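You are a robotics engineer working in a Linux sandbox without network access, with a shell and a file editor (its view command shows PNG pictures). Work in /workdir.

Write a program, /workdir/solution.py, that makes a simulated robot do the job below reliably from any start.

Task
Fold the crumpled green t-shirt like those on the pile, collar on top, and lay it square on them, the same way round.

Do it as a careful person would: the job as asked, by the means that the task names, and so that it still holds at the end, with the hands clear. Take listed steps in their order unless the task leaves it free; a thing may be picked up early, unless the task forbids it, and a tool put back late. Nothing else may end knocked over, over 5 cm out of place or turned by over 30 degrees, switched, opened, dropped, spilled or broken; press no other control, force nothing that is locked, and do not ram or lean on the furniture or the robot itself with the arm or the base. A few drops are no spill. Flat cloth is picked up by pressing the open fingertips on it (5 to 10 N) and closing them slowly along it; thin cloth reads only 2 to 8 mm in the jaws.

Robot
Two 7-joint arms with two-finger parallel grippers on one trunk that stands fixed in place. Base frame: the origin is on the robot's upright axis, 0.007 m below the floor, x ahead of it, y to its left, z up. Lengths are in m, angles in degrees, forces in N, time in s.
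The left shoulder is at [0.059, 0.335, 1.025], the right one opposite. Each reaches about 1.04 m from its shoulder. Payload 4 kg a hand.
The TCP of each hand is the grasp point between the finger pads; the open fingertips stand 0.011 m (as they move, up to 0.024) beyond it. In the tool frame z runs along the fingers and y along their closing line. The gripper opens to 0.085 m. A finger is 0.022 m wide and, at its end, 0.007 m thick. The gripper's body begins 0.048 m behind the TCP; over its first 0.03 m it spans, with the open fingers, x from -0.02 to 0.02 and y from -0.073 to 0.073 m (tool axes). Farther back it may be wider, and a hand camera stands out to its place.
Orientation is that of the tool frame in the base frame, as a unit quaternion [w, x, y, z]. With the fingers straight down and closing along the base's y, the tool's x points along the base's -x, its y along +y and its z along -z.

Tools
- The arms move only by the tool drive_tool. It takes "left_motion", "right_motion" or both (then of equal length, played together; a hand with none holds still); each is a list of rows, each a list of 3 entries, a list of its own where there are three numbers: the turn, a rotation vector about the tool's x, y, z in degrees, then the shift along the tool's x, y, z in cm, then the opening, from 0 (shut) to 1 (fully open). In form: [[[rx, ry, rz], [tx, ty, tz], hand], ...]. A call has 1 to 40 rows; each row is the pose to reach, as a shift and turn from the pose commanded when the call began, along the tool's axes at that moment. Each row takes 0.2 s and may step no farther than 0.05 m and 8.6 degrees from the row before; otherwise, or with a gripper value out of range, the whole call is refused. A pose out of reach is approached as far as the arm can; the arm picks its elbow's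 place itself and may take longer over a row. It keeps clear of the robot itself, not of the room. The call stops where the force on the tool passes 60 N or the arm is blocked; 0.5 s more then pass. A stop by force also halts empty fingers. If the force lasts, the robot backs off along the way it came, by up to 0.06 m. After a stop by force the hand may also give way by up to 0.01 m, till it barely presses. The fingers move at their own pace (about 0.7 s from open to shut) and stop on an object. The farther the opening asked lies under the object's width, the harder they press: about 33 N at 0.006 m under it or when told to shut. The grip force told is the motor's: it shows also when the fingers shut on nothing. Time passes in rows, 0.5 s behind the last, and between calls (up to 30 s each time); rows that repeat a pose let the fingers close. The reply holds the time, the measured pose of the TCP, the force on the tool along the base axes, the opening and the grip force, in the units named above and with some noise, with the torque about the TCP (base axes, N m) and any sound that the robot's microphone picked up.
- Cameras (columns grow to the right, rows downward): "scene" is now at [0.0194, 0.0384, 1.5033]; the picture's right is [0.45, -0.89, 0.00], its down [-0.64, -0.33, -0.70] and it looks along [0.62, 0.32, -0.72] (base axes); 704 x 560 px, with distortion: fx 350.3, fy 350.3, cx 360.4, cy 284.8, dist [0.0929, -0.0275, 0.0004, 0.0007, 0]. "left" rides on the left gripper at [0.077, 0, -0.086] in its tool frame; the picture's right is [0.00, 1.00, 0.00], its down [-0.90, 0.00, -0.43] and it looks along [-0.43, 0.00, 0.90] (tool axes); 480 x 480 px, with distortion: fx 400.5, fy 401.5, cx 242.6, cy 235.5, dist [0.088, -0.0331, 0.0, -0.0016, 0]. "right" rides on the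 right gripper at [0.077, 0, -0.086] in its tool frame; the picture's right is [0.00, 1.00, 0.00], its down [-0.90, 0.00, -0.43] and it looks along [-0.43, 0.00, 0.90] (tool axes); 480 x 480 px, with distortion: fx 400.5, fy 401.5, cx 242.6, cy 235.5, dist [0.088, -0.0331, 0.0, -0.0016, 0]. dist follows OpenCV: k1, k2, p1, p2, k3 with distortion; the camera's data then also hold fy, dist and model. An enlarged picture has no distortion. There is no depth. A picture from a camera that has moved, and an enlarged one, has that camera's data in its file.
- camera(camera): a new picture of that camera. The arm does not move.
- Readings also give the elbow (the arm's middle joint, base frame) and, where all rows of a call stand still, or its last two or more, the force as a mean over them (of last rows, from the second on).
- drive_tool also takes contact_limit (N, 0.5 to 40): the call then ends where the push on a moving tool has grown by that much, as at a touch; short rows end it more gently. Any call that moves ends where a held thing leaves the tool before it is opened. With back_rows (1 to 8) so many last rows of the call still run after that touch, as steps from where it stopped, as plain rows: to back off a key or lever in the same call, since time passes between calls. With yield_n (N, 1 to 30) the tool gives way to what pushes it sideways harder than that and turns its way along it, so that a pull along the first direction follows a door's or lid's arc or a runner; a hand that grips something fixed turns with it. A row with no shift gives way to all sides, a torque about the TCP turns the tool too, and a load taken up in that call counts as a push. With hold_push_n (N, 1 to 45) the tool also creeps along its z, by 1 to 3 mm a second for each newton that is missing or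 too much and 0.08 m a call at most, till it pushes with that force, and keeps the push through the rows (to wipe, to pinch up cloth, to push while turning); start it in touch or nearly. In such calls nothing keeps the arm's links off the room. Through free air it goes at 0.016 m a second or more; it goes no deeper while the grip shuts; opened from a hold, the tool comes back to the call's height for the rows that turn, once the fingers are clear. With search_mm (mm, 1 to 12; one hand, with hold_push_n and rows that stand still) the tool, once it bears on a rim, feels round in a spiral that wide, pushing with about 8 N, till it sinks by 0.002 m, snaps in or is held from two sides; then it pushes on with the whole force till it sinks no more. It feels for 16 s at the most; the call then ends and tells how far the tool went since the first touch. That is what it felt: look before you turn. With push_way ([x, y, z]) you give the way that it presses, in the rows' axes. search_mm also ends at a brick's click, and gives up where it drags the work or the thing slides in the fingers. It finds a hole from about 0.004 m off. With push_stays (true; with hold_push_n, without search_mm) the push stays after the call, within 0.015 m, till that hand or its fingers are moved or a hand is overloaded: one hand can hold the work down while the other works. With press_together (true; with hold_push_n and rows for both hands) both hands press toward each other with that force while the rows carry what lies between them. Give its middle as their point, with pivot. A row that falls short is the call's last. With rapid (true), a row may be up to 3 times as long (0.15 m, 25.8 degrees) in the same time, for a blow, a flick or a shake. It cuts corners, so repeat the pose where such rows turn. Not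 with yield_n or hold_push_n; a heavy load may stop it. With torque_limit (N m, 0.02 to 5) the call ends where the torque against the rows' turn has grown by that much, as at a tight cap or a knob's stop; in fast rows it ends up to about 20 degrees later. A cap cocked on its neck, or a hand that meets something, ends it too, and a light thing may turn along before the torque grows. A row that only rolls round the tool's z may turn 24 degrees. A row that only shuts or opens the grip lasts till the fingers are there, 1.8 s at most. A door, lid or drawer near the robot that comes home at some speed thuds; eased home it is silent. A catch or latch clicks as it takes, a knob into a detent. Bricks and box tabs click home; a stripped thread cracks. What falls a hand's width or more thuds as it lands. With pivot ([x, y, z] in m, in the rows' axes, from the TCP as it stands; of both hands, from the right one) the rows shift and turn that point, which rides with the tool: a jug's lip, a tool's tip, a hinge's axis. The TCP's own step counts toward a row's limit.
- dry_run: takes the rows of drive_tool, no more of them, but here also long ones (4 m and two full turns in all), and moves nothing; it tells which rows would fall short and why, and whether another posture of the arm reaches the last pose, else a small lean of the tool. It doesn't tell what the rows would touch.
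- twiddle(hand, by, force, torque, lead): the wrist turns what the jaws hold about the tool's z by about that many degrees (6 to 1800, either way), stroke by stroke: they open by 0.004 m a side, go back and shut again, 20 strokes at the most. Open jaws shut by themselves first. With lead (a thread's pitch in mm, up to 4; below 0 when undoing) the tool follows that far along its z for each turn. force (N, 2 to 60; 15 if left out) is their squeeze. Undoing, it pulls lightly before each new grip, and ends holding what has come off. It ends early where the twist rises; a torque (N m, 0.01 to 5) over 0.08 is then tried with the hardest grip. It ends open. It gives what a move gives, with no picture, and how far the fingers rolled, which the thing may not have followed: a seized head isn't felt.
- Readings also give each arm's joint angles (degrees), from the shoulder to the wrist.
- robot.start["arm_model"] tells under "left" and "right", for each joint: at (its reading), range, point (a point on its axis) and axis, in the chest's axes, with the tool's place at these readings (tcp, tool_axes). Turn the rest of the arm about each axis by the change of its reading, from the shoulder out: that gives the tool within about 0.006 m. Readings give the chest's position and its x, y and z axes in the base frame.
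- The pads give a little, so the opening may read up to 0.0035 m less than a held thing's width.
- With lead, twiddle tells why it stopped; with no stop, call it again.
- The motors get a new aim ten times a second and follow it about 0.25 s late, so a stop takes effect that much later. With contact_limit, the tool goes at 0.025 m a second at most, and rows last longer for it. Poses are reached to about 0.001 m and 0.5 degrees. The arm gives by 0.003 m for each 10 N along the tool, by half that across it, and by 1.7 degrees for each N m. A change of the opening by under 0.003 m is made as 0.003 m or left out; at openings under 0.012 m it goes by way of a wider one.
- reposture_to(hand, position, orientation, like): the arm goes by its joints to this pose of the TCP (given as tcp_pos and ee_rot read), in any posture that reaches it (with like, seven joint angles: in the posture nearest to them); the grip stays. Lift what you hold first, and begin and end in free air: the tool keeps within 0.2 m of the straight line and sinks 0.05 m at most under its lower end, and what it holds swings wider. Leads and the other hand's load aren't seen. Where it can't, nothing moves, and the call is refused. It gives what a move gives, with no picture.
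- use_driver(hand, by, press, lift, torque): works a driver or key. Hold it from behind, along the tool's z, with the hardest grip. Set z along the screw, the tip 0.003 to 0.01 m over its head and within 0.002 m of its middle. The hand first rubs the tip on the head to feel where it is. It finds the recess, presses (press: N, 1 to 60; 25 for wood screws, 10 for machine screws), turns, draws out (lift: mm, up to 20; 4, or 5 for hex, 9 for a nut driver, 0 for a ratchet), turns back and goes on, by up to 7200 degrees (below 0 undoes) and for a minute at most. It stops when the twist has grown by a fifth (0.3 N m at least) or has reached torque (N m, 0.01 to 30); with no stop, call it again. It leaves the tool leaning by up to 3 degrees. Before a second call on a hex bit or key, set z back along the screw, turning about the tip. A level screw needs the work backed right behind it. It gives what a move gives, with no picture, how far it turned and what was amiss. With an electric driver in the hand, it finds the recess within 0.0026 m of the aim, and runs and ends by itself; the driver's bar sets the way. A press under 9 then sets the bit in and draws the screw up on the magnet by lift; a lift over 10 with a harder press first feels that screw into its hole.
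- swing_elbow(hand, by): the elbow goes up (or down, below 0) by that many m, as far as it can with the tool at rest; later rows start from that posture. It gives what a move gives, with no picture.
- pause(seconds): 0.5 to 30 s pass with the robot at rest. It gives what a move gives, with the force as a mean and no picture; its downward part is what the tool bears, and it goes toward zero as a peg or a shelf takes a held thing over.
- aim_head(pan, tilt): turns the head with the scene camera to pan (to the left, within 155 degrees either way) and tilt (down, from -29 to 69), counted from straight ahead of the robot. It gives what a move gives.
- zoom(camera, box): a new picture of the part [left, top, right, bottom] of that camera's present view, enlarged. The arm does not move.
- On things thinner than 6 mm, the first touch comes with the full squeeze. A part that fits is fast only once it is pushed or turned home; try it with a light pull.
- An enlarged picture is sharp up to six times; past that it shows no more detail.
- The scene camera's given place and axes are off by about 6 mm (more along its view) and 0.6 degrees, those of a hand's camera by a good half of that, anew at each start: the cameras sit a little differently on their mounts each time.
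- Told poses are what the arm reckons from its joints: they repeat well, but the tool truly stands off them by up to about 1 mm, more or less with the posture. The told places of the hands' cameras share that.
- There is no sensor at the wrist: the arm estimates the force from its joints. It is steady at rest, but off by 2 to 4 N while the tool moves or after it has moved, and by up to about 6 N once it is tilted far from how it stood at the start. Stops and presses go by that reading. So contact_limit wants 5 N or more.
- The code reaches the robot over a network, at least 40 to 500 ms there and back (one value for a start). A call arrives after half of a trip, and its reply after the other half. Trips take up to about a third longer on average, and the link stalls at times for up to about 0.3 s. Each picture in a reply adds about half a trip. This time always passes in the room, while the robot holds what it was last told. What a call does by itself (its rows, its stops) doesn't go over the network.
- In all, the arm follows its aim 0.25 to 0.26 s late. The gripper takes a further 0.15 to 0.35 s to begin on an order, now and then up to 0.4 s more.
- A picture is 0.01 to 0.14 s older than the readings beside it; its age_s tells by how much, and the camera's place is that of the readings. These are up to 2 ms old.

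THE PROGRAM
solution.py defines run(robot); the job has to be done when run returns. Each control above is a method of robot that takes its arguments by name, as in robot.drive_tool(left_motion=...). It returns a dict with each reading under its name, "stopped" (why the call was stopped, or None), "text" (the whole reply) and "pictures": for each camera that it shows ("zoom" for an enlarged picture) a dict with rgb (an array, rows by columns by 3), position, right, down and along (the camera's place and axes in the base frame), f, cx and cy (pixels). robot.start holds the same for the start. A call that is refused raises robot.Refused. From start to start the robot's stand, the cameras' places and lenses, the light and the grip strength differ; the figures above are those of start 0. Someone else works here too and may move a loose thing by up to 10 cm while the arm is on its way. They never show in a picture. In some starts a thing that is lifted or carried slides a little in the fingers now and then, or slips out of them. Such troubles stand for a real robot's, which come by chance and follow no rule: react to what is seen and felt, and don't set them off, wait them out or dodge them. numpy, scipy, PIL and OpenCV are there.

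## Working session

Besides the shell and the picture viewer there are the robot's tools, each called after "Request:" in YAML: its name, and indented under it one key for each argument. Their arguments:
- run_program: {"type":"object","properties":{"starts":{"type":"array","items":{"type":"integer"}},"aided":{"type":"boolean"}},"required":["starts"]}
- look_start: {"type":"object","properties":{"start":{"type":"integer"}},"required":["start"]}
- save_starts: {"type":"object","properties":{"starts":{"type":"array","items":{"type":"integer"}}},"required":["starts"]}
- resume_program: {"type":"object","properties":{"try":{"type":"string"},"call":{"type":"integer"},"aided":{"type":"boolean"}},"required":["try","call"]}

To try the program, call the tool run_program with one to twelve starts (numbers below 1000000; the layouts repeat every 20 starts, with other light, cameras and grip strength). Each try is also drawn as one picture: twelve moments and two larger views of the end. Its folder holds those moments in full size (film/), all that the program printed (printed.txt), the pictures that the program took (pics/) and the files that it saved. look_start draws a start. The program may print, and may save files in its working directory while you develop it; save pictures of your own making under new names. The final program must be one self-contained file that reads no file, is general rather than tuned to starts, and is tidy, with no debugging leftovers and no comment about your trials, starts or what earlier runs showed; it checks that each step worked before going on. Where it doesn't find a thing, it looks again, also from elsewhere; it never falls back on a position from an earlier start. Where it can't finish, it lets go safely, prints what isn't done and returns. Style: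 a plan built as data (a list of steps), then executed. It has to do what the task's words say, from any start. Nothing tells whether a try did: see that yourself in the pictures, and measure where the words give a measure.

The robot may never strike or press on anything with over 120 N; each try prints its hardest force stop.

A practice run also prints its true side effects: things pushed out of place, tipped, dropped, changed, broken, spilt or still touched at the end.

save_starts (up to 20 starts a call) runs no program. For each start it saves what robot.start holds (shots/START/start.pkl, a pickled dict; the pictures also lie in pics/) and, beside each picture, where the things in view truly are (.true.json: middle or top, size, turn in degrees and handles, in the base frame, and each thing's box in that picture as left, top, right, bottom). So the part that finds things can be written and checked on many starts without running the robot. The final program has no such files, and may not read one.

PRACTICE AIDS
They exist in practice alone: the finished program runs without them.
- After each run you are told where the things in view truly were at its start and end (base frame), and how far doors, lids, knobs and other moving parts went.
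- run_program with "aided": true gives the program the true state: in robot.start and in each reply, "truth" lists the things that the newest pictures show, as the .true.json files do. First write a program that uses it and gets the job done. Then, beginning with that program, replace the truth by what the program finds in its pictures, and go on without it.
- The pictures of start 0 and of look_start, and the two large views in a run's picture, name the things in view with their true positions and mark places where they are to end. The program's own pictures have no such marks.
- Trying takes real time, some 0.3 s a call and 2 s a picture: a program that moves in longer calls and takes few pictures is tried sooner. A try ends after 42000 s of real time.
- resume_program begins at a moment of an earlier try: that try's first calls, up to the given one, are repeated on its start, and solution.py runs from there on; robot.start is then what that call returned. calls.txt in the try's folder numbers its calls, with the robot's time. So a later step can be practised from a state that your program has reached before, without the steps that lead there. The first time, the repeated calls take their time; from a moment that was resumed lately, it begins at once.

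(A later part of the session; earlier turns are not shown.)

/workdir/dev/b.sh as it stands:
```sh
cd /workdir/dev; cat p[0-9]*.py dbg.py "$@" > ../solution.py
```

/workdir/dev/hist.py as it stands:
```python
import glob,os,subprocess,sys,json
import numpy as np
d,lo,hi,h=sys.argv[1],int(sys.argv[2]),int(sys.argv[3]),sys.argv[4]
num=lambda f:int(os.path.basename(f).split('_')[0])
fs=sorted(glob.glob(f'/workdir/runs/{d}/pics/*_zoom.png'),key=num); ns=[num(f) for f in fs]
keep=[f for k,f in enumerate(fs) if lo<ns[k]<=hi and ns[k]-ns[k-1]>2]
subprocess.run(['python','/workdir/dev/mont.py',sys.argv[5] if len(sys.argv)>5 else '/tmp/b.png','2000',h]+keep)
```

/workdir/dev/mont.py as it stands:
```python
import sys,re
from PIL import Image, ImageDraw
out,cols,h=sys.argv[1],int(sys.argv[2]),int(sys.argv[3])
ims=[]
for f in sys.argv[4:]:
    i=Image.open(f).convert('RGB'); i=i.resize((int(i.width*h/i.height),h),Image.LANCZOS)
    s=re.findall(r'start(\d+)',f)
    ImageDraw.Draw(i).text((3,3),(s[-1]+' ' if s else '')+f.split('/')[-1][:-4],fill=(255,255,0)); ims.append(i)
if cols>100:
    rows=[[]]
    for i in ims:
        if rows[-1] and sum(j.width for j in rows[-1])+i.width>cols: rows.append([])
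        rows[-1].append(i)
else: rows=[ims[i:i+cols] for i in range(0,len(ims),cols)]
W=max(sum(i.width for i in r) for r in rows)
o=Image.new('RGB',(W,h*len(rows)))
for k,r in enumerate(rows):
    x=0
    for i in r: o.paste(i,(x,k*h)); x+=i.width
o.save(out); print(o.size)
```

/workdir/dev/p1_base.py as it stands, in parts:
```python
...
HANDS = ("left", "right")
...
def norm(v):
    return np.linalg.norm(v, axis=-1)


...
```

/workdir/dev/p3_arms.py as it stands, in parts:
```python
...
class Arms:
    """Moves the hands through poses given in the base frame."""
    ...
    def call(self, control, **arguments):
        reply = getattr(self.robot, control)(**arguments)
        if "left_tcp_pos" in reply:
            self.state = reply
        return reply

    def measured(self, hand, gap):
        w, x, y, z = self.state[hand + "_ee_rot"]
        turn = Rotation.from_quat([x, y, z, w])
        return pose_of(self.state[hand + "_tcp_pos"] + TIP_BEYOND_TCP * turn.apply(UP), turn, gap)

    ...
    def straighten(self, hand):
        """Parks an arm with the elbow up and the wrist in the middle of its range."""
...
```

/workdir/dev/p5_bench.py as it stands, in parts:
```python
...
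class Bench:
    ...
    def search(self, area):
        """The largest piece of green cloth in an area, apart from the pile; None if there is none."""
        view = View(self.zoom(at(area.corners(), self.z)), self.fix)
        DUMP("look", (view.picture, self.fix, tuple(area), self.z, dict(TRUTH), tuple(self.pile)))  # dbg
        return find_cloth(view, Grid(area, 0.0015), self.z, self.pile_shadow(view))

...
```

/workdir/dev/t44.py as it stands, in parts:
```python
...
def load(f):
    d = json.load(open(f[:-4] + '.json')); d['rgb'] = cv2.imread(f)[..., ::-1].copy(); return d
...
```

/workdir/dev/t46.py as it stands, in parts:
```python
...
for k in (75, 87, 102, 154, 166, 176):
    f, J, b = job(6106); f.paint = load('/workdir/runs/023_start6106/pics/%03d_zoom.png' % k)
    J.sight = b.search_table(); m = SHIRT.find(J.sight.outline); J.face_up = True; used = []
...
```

View /tmp/a.png

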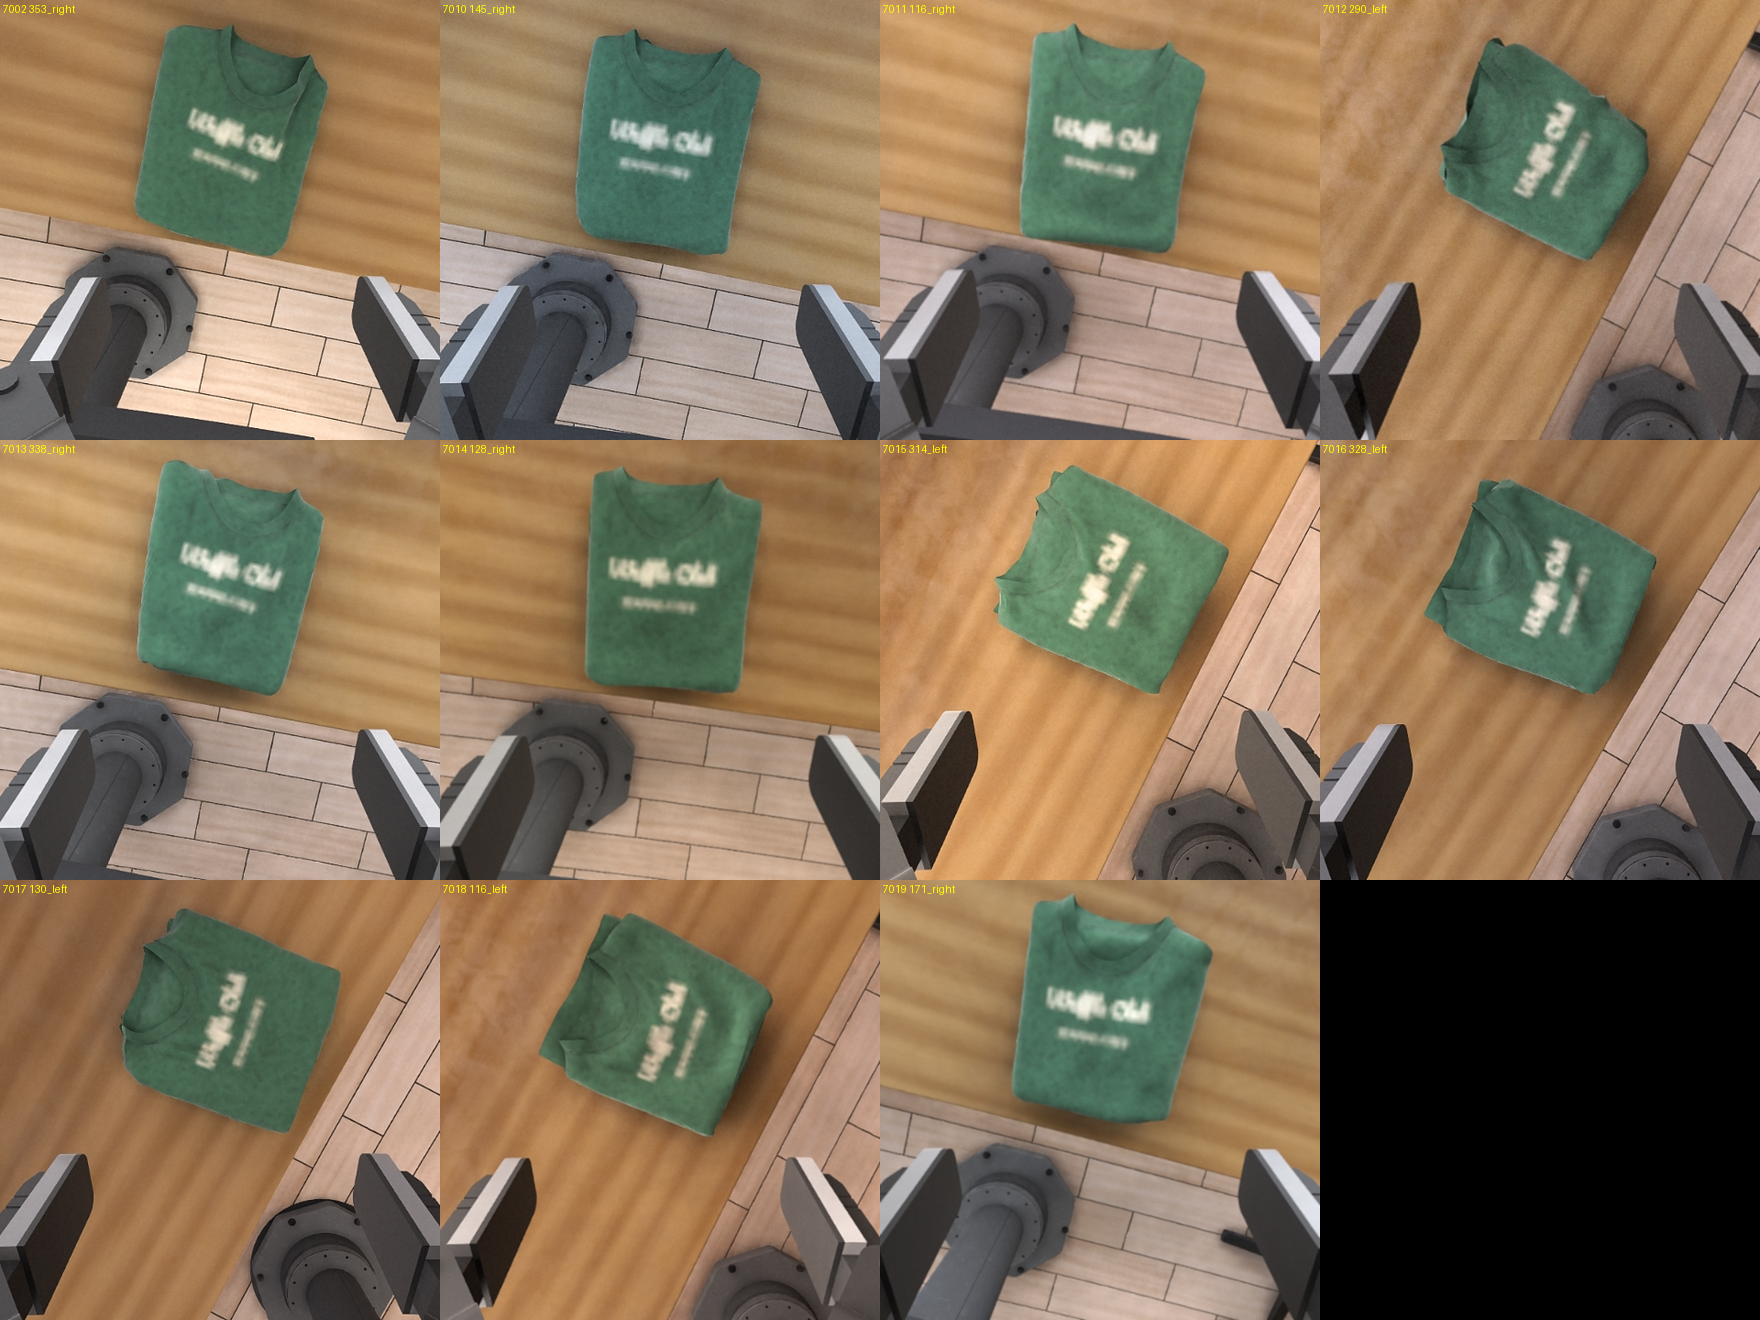

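View /tmp/b.png

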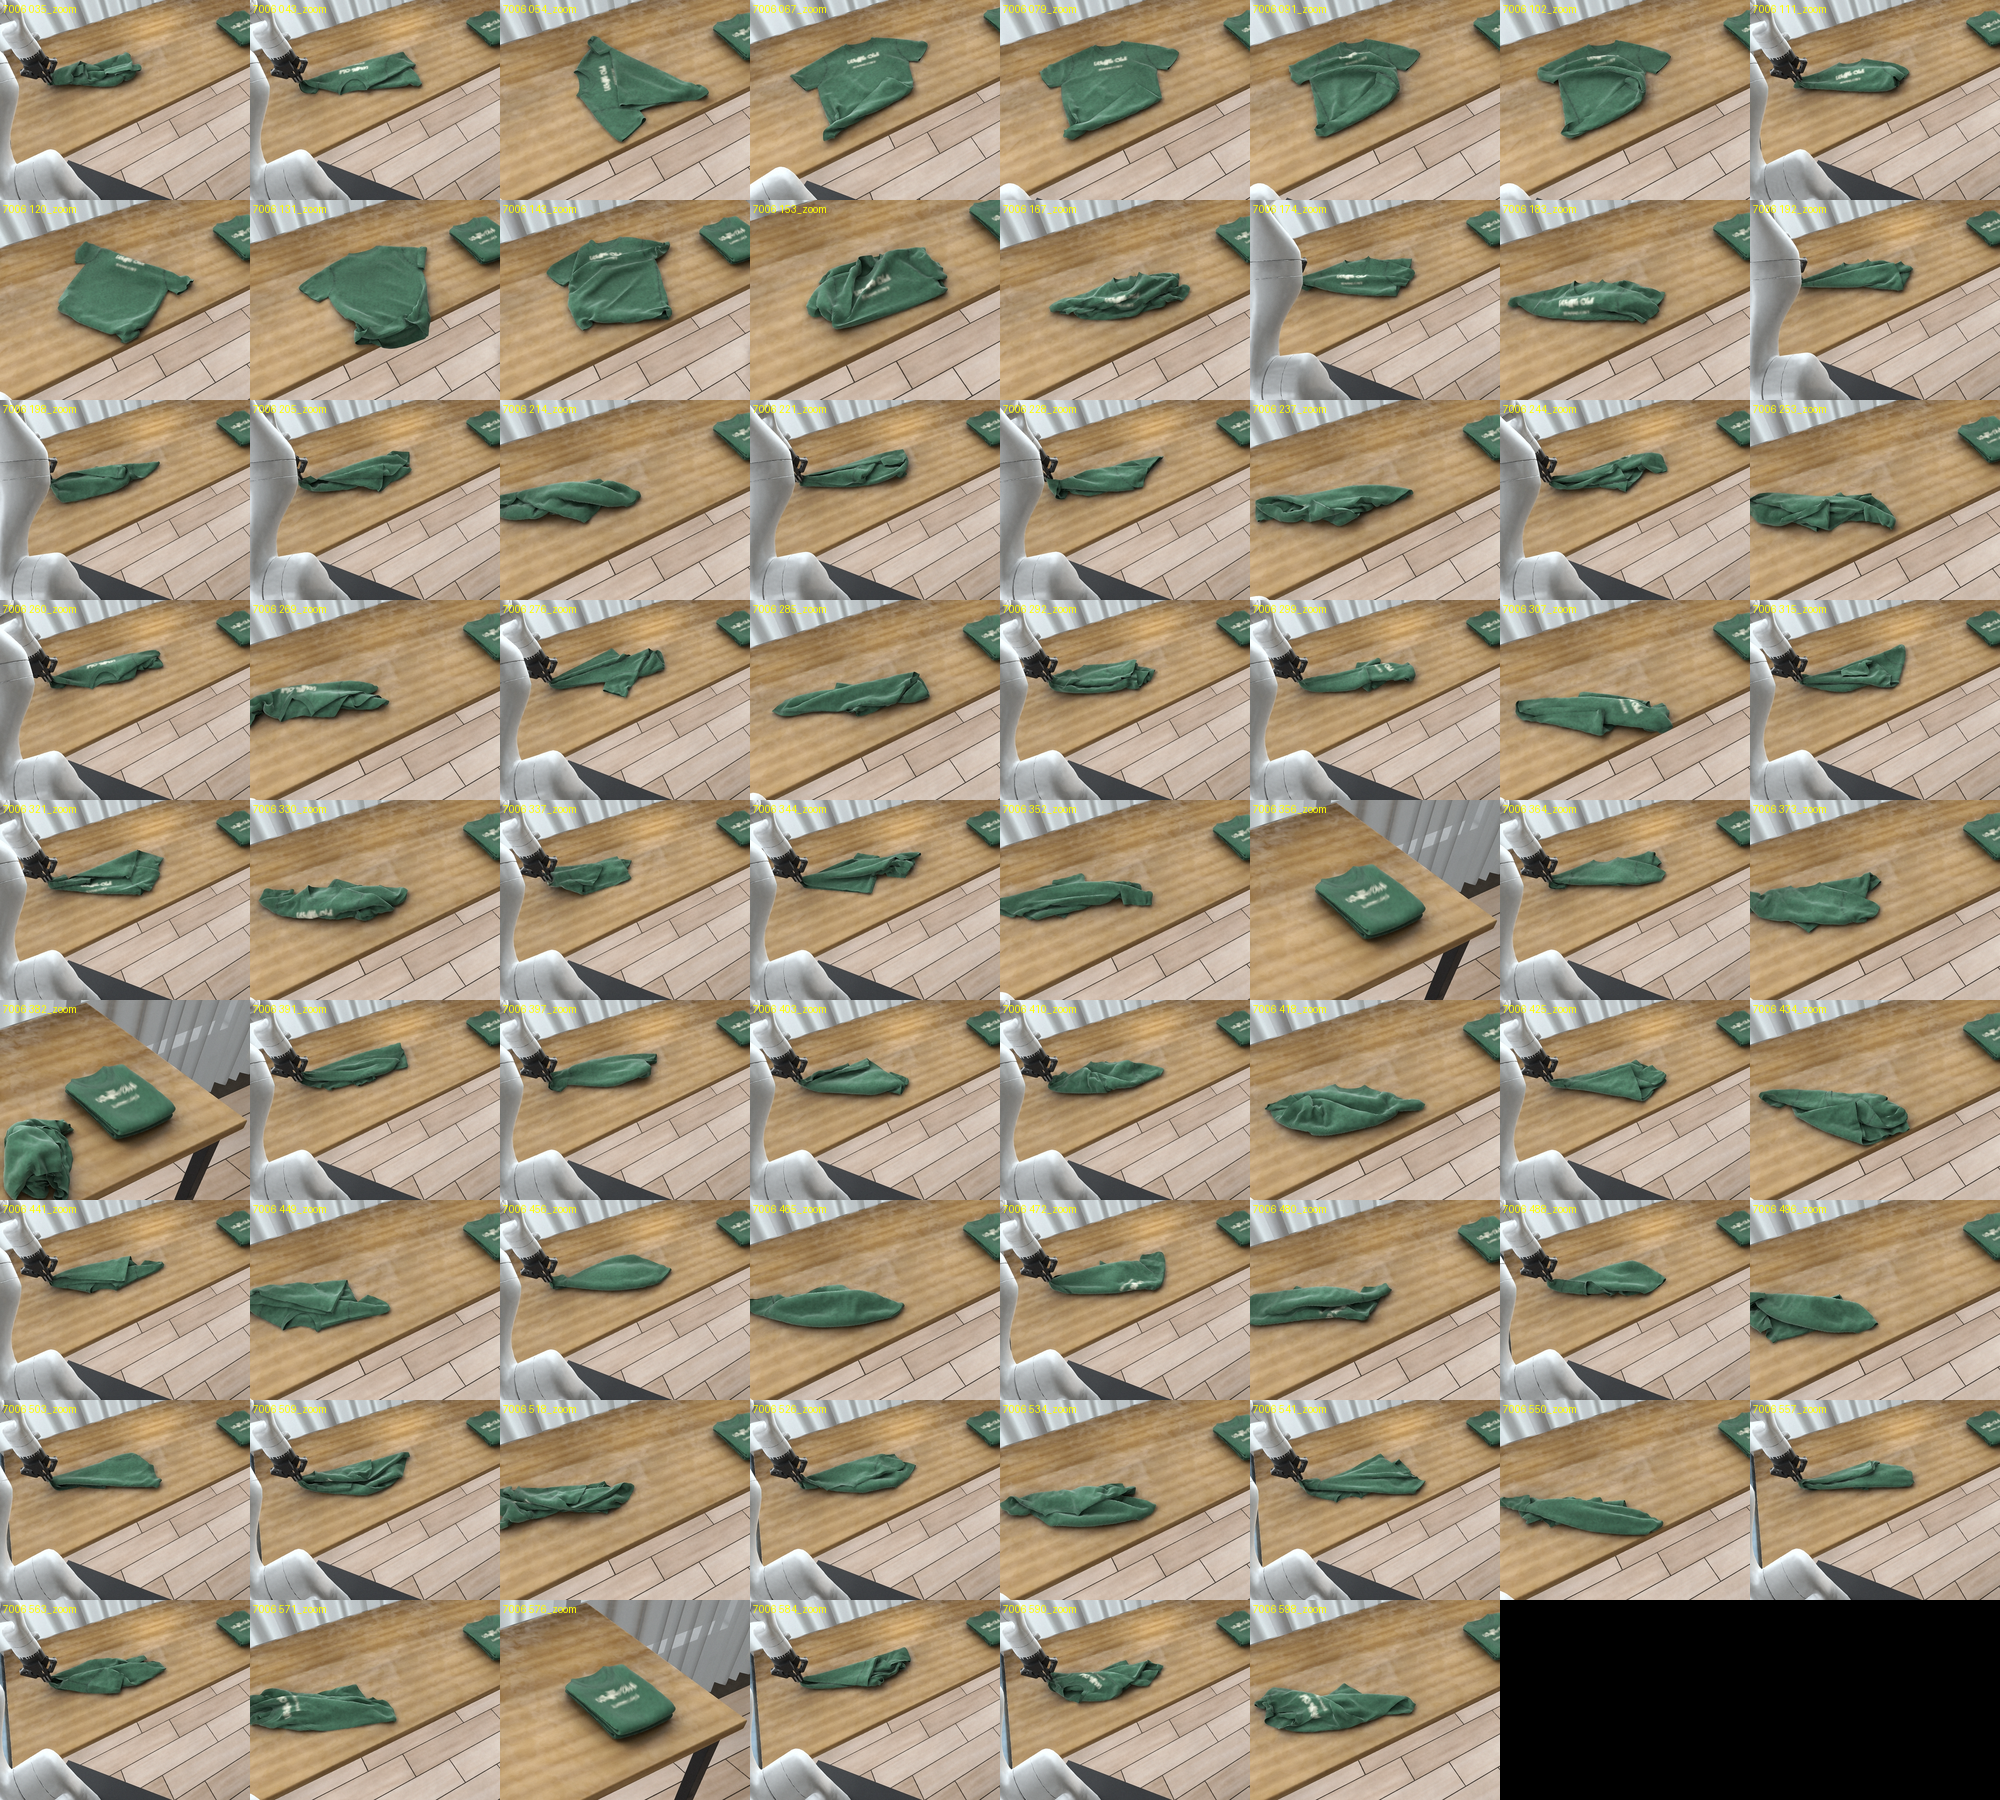

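View /workdir/runs/025_start7006/film.png

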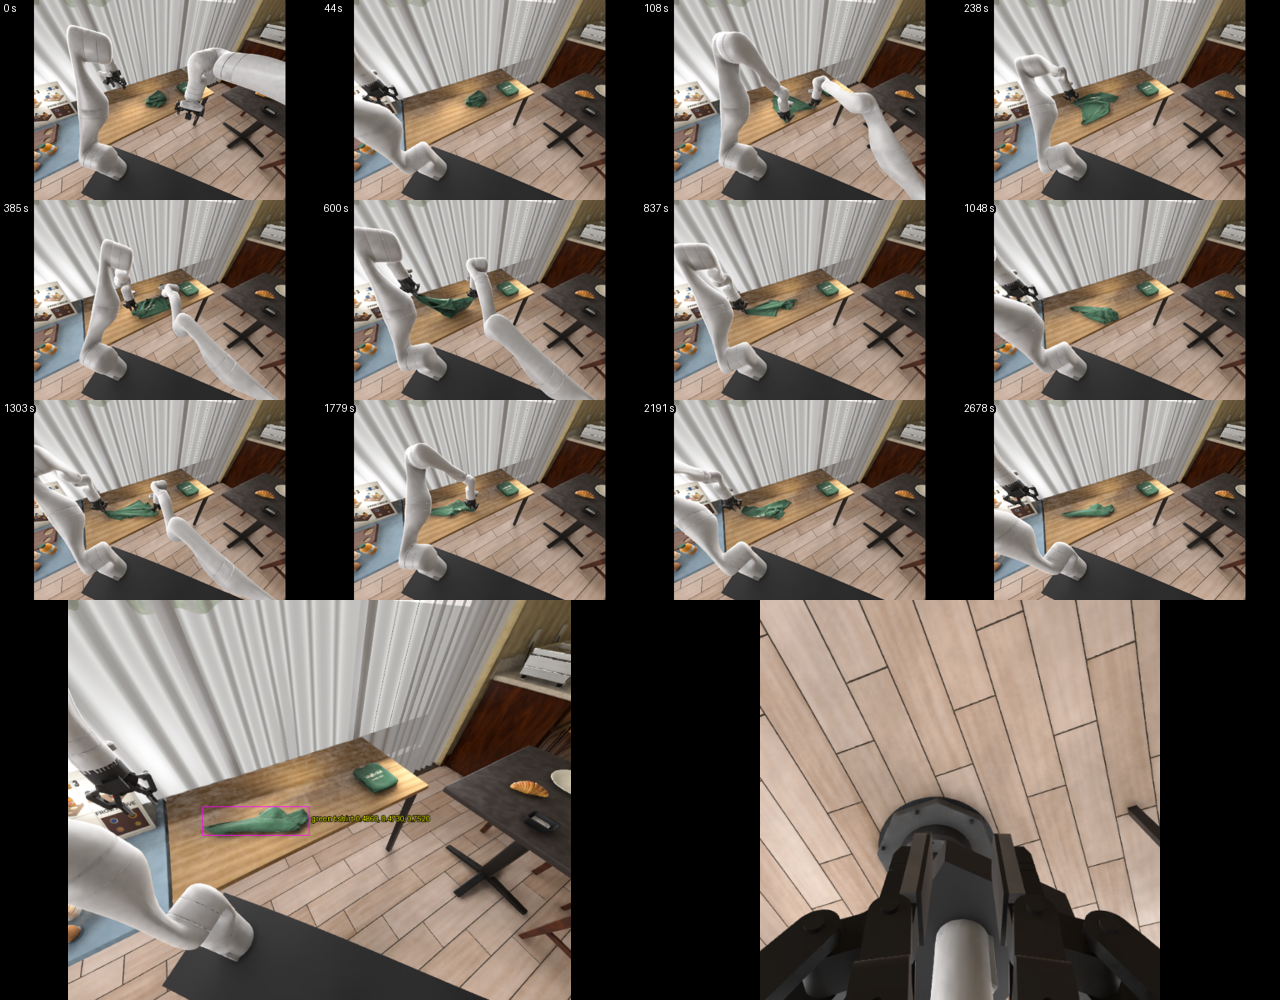

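```bash
cd /workdir/runs/025_start7006; sed -n 18,200p calls.txt | awk '{printf "%s:%.1f%s ", $1, $2-p, ($4=="zoom"?"Z":""); p=$2} END{print ""}'; sed -n 130p calls.txt; sed -n 150p calls.txt; ls pics/*_zoom.png | sort -V | sed 's/pics.//; s/_zoom.png//' | head -50 | tr '\n' ' '
```

```text
18:44.2Z 19:0.6Z 20:0.2Z 21:0.5Z 22:3.4 23:1.3 24:2.0 25:8.4 26:0.1Z 27:3.1 28:2.3 29:1.2 30:1.9 31:8.5 32:0.1Z 33:5.1 34:1.3 35:2.0 36:3.9 37:4.6 38:2.8 39:4.1 40:0.1Z 41:0.3Z 42:6.0 43:1.0 44:6.1 45:7.0 46:5.6 47:2.8 48:4.4 49:0.2Z 50:0.2Z 51:5.6 52:1.3 53:6.0 54:5.8 55:6.2 56:3.4 57:5.3 58:0.1Z 59:0.2Z 60:6.3 61:1.3 62:2.2 63:6.2 64:6.2 65:3.5 66:5.2 67:0.2Z 68:0.2Z 69:5.7 70:1.3 71:6.0 72:6.3 73:6.2 74:3.4 75:5.3 76:0.1Z 77:0.2Z 78:2.9 79:1.0 80:1.9 81:9.5 82:1.6 83:0.1Z 84:4.7 85:1.1 86:2.0 87:4.0 88:4.8 89:3.3 90:4.2 91:0.2Z 92:0.2Z 93:7.5 94:1.1 95:6.0 96:6.0 97:5.4 98:3.4 99:4.0 100:0.2Z 101:0.2Z 102:0.3Z 103:5.8 104:1.1 105:6.0 106:4.3 107:8.4 108:2.7 109:4.2 110:0.1Z 111:0.2Z 112:7.5 113:1.9 114:6.1 115:4.2 116:4.1 117:3.4 118:4.5 119:0.1Z 120:3.3 121:0.2Z 122:0.5Z 123:0.3Z 124:0.5Z 125:5.2 126:1.3 127:6.0 128:2.9 129:0.9 130:2.5 131:3.8 132:0.1Z 133:0.2Z 134:2.5 135:1.3 136:1.8 137:8.9 138:0.1Z 139:5.4 140:2.0 141:1.9 142:2.6 143:1.6 144:2.8 145:4.4 146:0.2Z 147:0.2Z 148:0.3Z 149:2.6 150:1.2 151:6.1 152:9.4 153:0.8 154:0.2Z 155:3.4 156:2.4 157:1.3 158:3.4 159:8.5 160:0.1Z 161:3.1 162:3.2 163:1.0 164:1.8 165:8.5 166:0.1Z 167:4.8 168:2.0 169:2.1 170:2.2 171:1.1 172:2.5 173:3.9 174:0.2Z 175:0.2Z 176:0.3Z 177:2.8 178:1.2 179:6.0 180:8.8 181:0.1Z 182:3.7 183:2.6 184:1.0 185:3.0 186:9.2 187:0.1Z 188:4.5 189:1.3 190:2.6 191:3.1 192:0.8 193:2.1 194:4.4 195:0.1Z 196:0.2Z 197:0.3Z 198:4.0 199:1.3 200:1.8 
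130 398.8 s drive_tool
150 442.7 s drive_tool
013 014 016 023 024 026 027 028 035 043 054 055 067 068 079 080 091 092 102 103 111 120 121 131 132 133 143 144 153 155 156 157 158 167 168 174 183 184 185 192 198 205 214 215 216 221 228 237 238 239 
```

```bash
cd /workdir/dev; python - <<'E'
import glob,re,numpy as np,pickle,collections
s=pickle.load(open('/workdir/shots/6106/start.pkl','rb')); m=s['arm_model']['right']; print([k for k in s if 'joint' in k or 'elbow' in k]); print({k:(v if k!='joints' else [j['range'] for j in v]) for k,v in m.items()} if isinstance(m,dict) else m)
J=[];N=collections.Counter(); P=[]
for f in sorted(glob.glob('/workdir/runs/0[12]*/log.txt')):
    if int(f.split('/')[-2][:3])<17: continue
    for l in open(f):
        if l[0]=='#': last=l.strip()
        if l.startswith('      >'): N[re.sub(r'[-\d.]+','#',l.strip())[:150]]+=1
        x=re.search(r' j \[(.*?)\]',l)
        if x:
            j=[int(v) for v in x[1].split(',')]; J.append(j)
            if j[3]<20: print(f.split('/')[-2],last[:90],l.strip()[:170])
            if '1.03 ]' in l or '1.029]' in l or '1.031]' in l:
                if re.search(r'0\.24\d? +-?0\.68',l): P.append([abs(j[0])]+j[1:])
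J=np.array(J); print(J.min(0),J.max(0),len(J)); P=np.array(P); print(len(P)); print(np.percentile(P,[0,1,10,50,90,99,100],axis=0))
for k,v in N.most_common(14): print(v,k)
E
```

```text
['left_joint angles', 'left_elbow', 'right_joint angles', 'right_elbow']
{'at': [48.35, 27.01, -2.2, 82.25, 1.07, 70.77, 129.33], 'range': [[-175.0, 175.0], [-126.0, 126.0], [-175.0, 175.0], [2.0, 145.0], [-175.0, 175.0], [-117.0, 117.0], [-175.0, 175.0]], 'point': [[0.06, -0.33, -0.1284], [0.064, -0.3336, 0.0], [0.1323, -0.2664, 0.1874], [0.1908, -0.191, 0.375], [0.3107, -0.0347, 0.3064], [0.3739, 0.0428, 0.2715], [0.3738, 0.0428, 0.1041]], 'axis': [[0.0, 0.0, 1.0], [-0.7472, 0.6645, 0.0], [-0.3018, -0.3393, -0.891], [-0.7694, 0.6385, 0.0175], [-0.5985, -0.7302, 0.3295], [-0.7735, 0.6338, -0.0002], [0.0, 0.0003, 1.0]], 'slides': [False, False, False, False, False, False, False], 'tcp': [0.3738, 0.0428, -0.038], 'tool_axes': [[-1.0, 0.0001, 0.0], [0.0001, 1.0, -0.0003], [0.0, -0.0003, -1.0]]}
017_start2008 #101 t=291 drive_tool rows 3 real 85 sim 6.0 {'hold_push_n': 6.5} l [ 0.974 -0.008  0.747] hd -36 ln 52 w 0.0027 F [1.0, 2.4, 6.6] g 6.7 j [11, 92, -44, 14, 21, 29, 32]
017_start2016 #55 t=177 drive_tool rows 3 real 127 sim 6.3 {'hold_push_n': 6.5} r [0.763 0.273 0.744] hd 68 ln 45 w 0.0008 F [-2.0, 0.4, 8.5] g 1.0 j [27, 88, -39, 18, 8, 41, 47]
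017_start2016 #58 t=187 drive_tool rows 3 real 122 sim 6.3 {'hold_push_n': 6.5} r [0.763 0.284 0.744] hd 68 ln 45 w 0.0036 F [0.1, -0.1, 8.3] g 6.6 j [29, 90, -38, 14, 8, 42, 46]
017_start2019 #107 t=293 drive_tool rows 3 real 120 sim 6.0 {'hold_push_n': 6.5} l [ 0.821 -0.219  0.802] hd -36 ln 39 w 0.0037 F [-3.0, 1.5, 5.5] g 9.6 j [38, 80, 15, 16, -17, 45, 3]
019_start3007 #125 t=316 drive_tool rows 3 real 155 sim 6.1 {'hold_push_n': 6.5} l [ 0.882 -0.127  0.801] hd -29 ln 40 w 0.0036 F [-3.3, 2.8, 5.7] g 13.6 j [28, 80, -5, 18, 5, 42, -1]
019_start3019 #226 t=638 drive_tool rows 3 real 81 sim 6.2 {'hold_push_n': 6.5} l [ 0.847 -0.168  0.79 ] hd -32 ln 39 w 0.0040 F [-2.4, 2.4, 5.3] g 9.3 j [27, 82, -39, 19, 45, 45, -10]
022_start5003 #56 t=152 drive_tool rows 3 real 81 sim 3.0 {'hold_push_n': 6.5} r [0.719 0.349 0.756] hd 69 ln 49 w 0.0018 F [-1.8, -1.2, 6.7] g 39.7 j [33, 89, -44, 19, 16, 35, 41]
022_start5003 #59 t=161 drive_tool rows 3 real 173 sim 6.0 {'hold_push_n': 6.5} r [0.717 0.353 0.756] hd 69 ln 49 w 0.0021 F [-0.7, -1.7, 7.7] g 10.1 j [33, 89, -44, 18, 15, 35, 41]
022_start5003 #81 t=225 drive_tool rows 3 real 164 sim 6.0 {'hold_push_n': 6.5} r [0.724 0.355 0.756] hd 58 ln 46 w 0.0024 F [-0.3, -1.2, 7.8] g 11.7 j [38, 86, -32, 19, 20, 33, 18]
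022_start5007 #57 t=175 drive_tool rows 3 real 65 sim 2.8 {'hold_push_n': 6.5} r [0.725 0.317 0.745] hd 77 ln 52 w 0.0016 F [2.0, 0.5, 7.7] g 38.1 j [30, 89, -20, 18, -29, 42, 70]
022_start5007 #60 t=184 drive_tool rows 3 real 157 sim 6.2 {'hold_push_n': 6.5} r [0.723 0.325 0.745] hd 77 ln 52 w 0.0032 F [1.0, -1.6, 8.6] g 7.2 j [31, 90, -20, 15, -28, 43, 68]
[-111   12  -97   14  -60  -79 -172] [ 96 103  68 138 163 109 146] 8047
381
[[ 14.   12.  -70.   89.  -19.   76.  -26. ]
 [ 21.8  12.  -29.2  90.  -14.   76.   -7.4]
 [ 35.   13.    1.   90.   -8.   77.    0. ]
 [ 59.   13.    4.   90.   -1.   77.    1. ]
 [ 61.   14.   35.   91.    0.   78.    9. ]
 [ 84.8  17.6  54.2  92.    7.4  79.2  15.2]
 [108.   27.   67.   92.   25.   82.   21. ]]
187 > stops so far: #, the hardest at # N
```

```bash
cd /workdir/dev; cat > e10.py <<'E'
def run(robot):
    arms = Arms(robot)
    def tell(what):
        print(what, round(arms.state["clock"], 1), *[(h[0], [round(j) for j in arms.state[h + "_joint angles"]], np.round(arms.state[h + "_elbow"], 2).tolist(), np.round(arms.measured(h, 0).tip, 3).tolist(), round(arms.measured(h, 0).heading), round(norm(arms.measured(h, 0).lean))) for h in HANDS])
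    tell("begin")
    for hand in HANDS:
        for attempt in range(3):
            try:
                arms.straighten(hand); tell("straight " + hand); print(arms.state.get("stopped"))
                if abs(arms.state[hand + "_joint angles"][2]) < 30: break
            except robot.Refused as e:
                print("refused", e)
            try:
                r = arms.call("swing_elbow", hand=hand, by=0.6); tell("swung " + hand); print(r.get("stopped"))
            except robot.Refused as e:
                print("swing refused", e)
E
sh b.sh e10.py
```

```text
(no output)
```

Request:
resume_program:
  try: "025_start7006"
  call: 131

```text
start 7006: the program ran to its end; ended at 422 s after 2 calls; force stops 0; side effects: none; picture: runs/026_start7006/film.png
truly, at the start (base frame, m): green t-shirt middle [0.694, 0.313, 0.769], its own corners (two of the hem, then the upper outer ends) [[0.662, 0.295, 0.74], [0.625, 0.34, 0.741], [0.641, 0.302, 0.762], [0.717, 0.339, 0.74]], the middle of its top edge [0.669, 0.381, 0.741], 21% lying open
truly, at the end (base frame, m): green t-shirt middle [0.566, 0.369, 0.755], its own corners (two of the hem, then the upper outer ends) [[0.606, 0.404, 0.741], [0.705, 0.265, 0.741], [0.669, 0.2, 0.751], [0.462, 0.572, 0.74]], the middle of its top edge [0.626, 0.391, 0.766], 34% lying open; juice bottle middle [0.023, 0.827, 0.787], turned -42.0 degrees
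begin 402.6 ('l', [-17, 19, 62, 92, -17, 80, 19], [0.19, 0.38, 1.42], [0.247, 0.684, 1.029], 62, 0) ('r', [-9, 44, 104, 92, 137, -98, -132], [0.35, -0.39, 1.32], [0.248, -0.684, 1.031], -62, 1)
straight left 406.1 ('l', [-61, 13, 2, 90, 0, 77, 0], [0.1, 0.42, 1.43], [0.248, 0.684, 1.031], 62, 0) ('r', [-9, 44, 104, 92, 137, -98, -132], [0.35, -0.39, 1.32], [0.248, -0.684, 1.031], -62, 0)
None
straight right 422.2 ('l', [-61, 13, 2, 90, 0, 77, 0], [0.1, 0.42, 1.43], [0.248, 0.684, 1.03], 62, 0) ('r', [-60, 13, 2, 90, -1, 77, 0], [0.1, -0.41, 1.44], [0.248, -0.684, 1.03], -62, 0)
None
```

```bash
cd /workdir; cp dev/old/final_b.py solution.py; python dev/hist.py 025_start7002 26 600 200
```

```text
(2000, 800)
```

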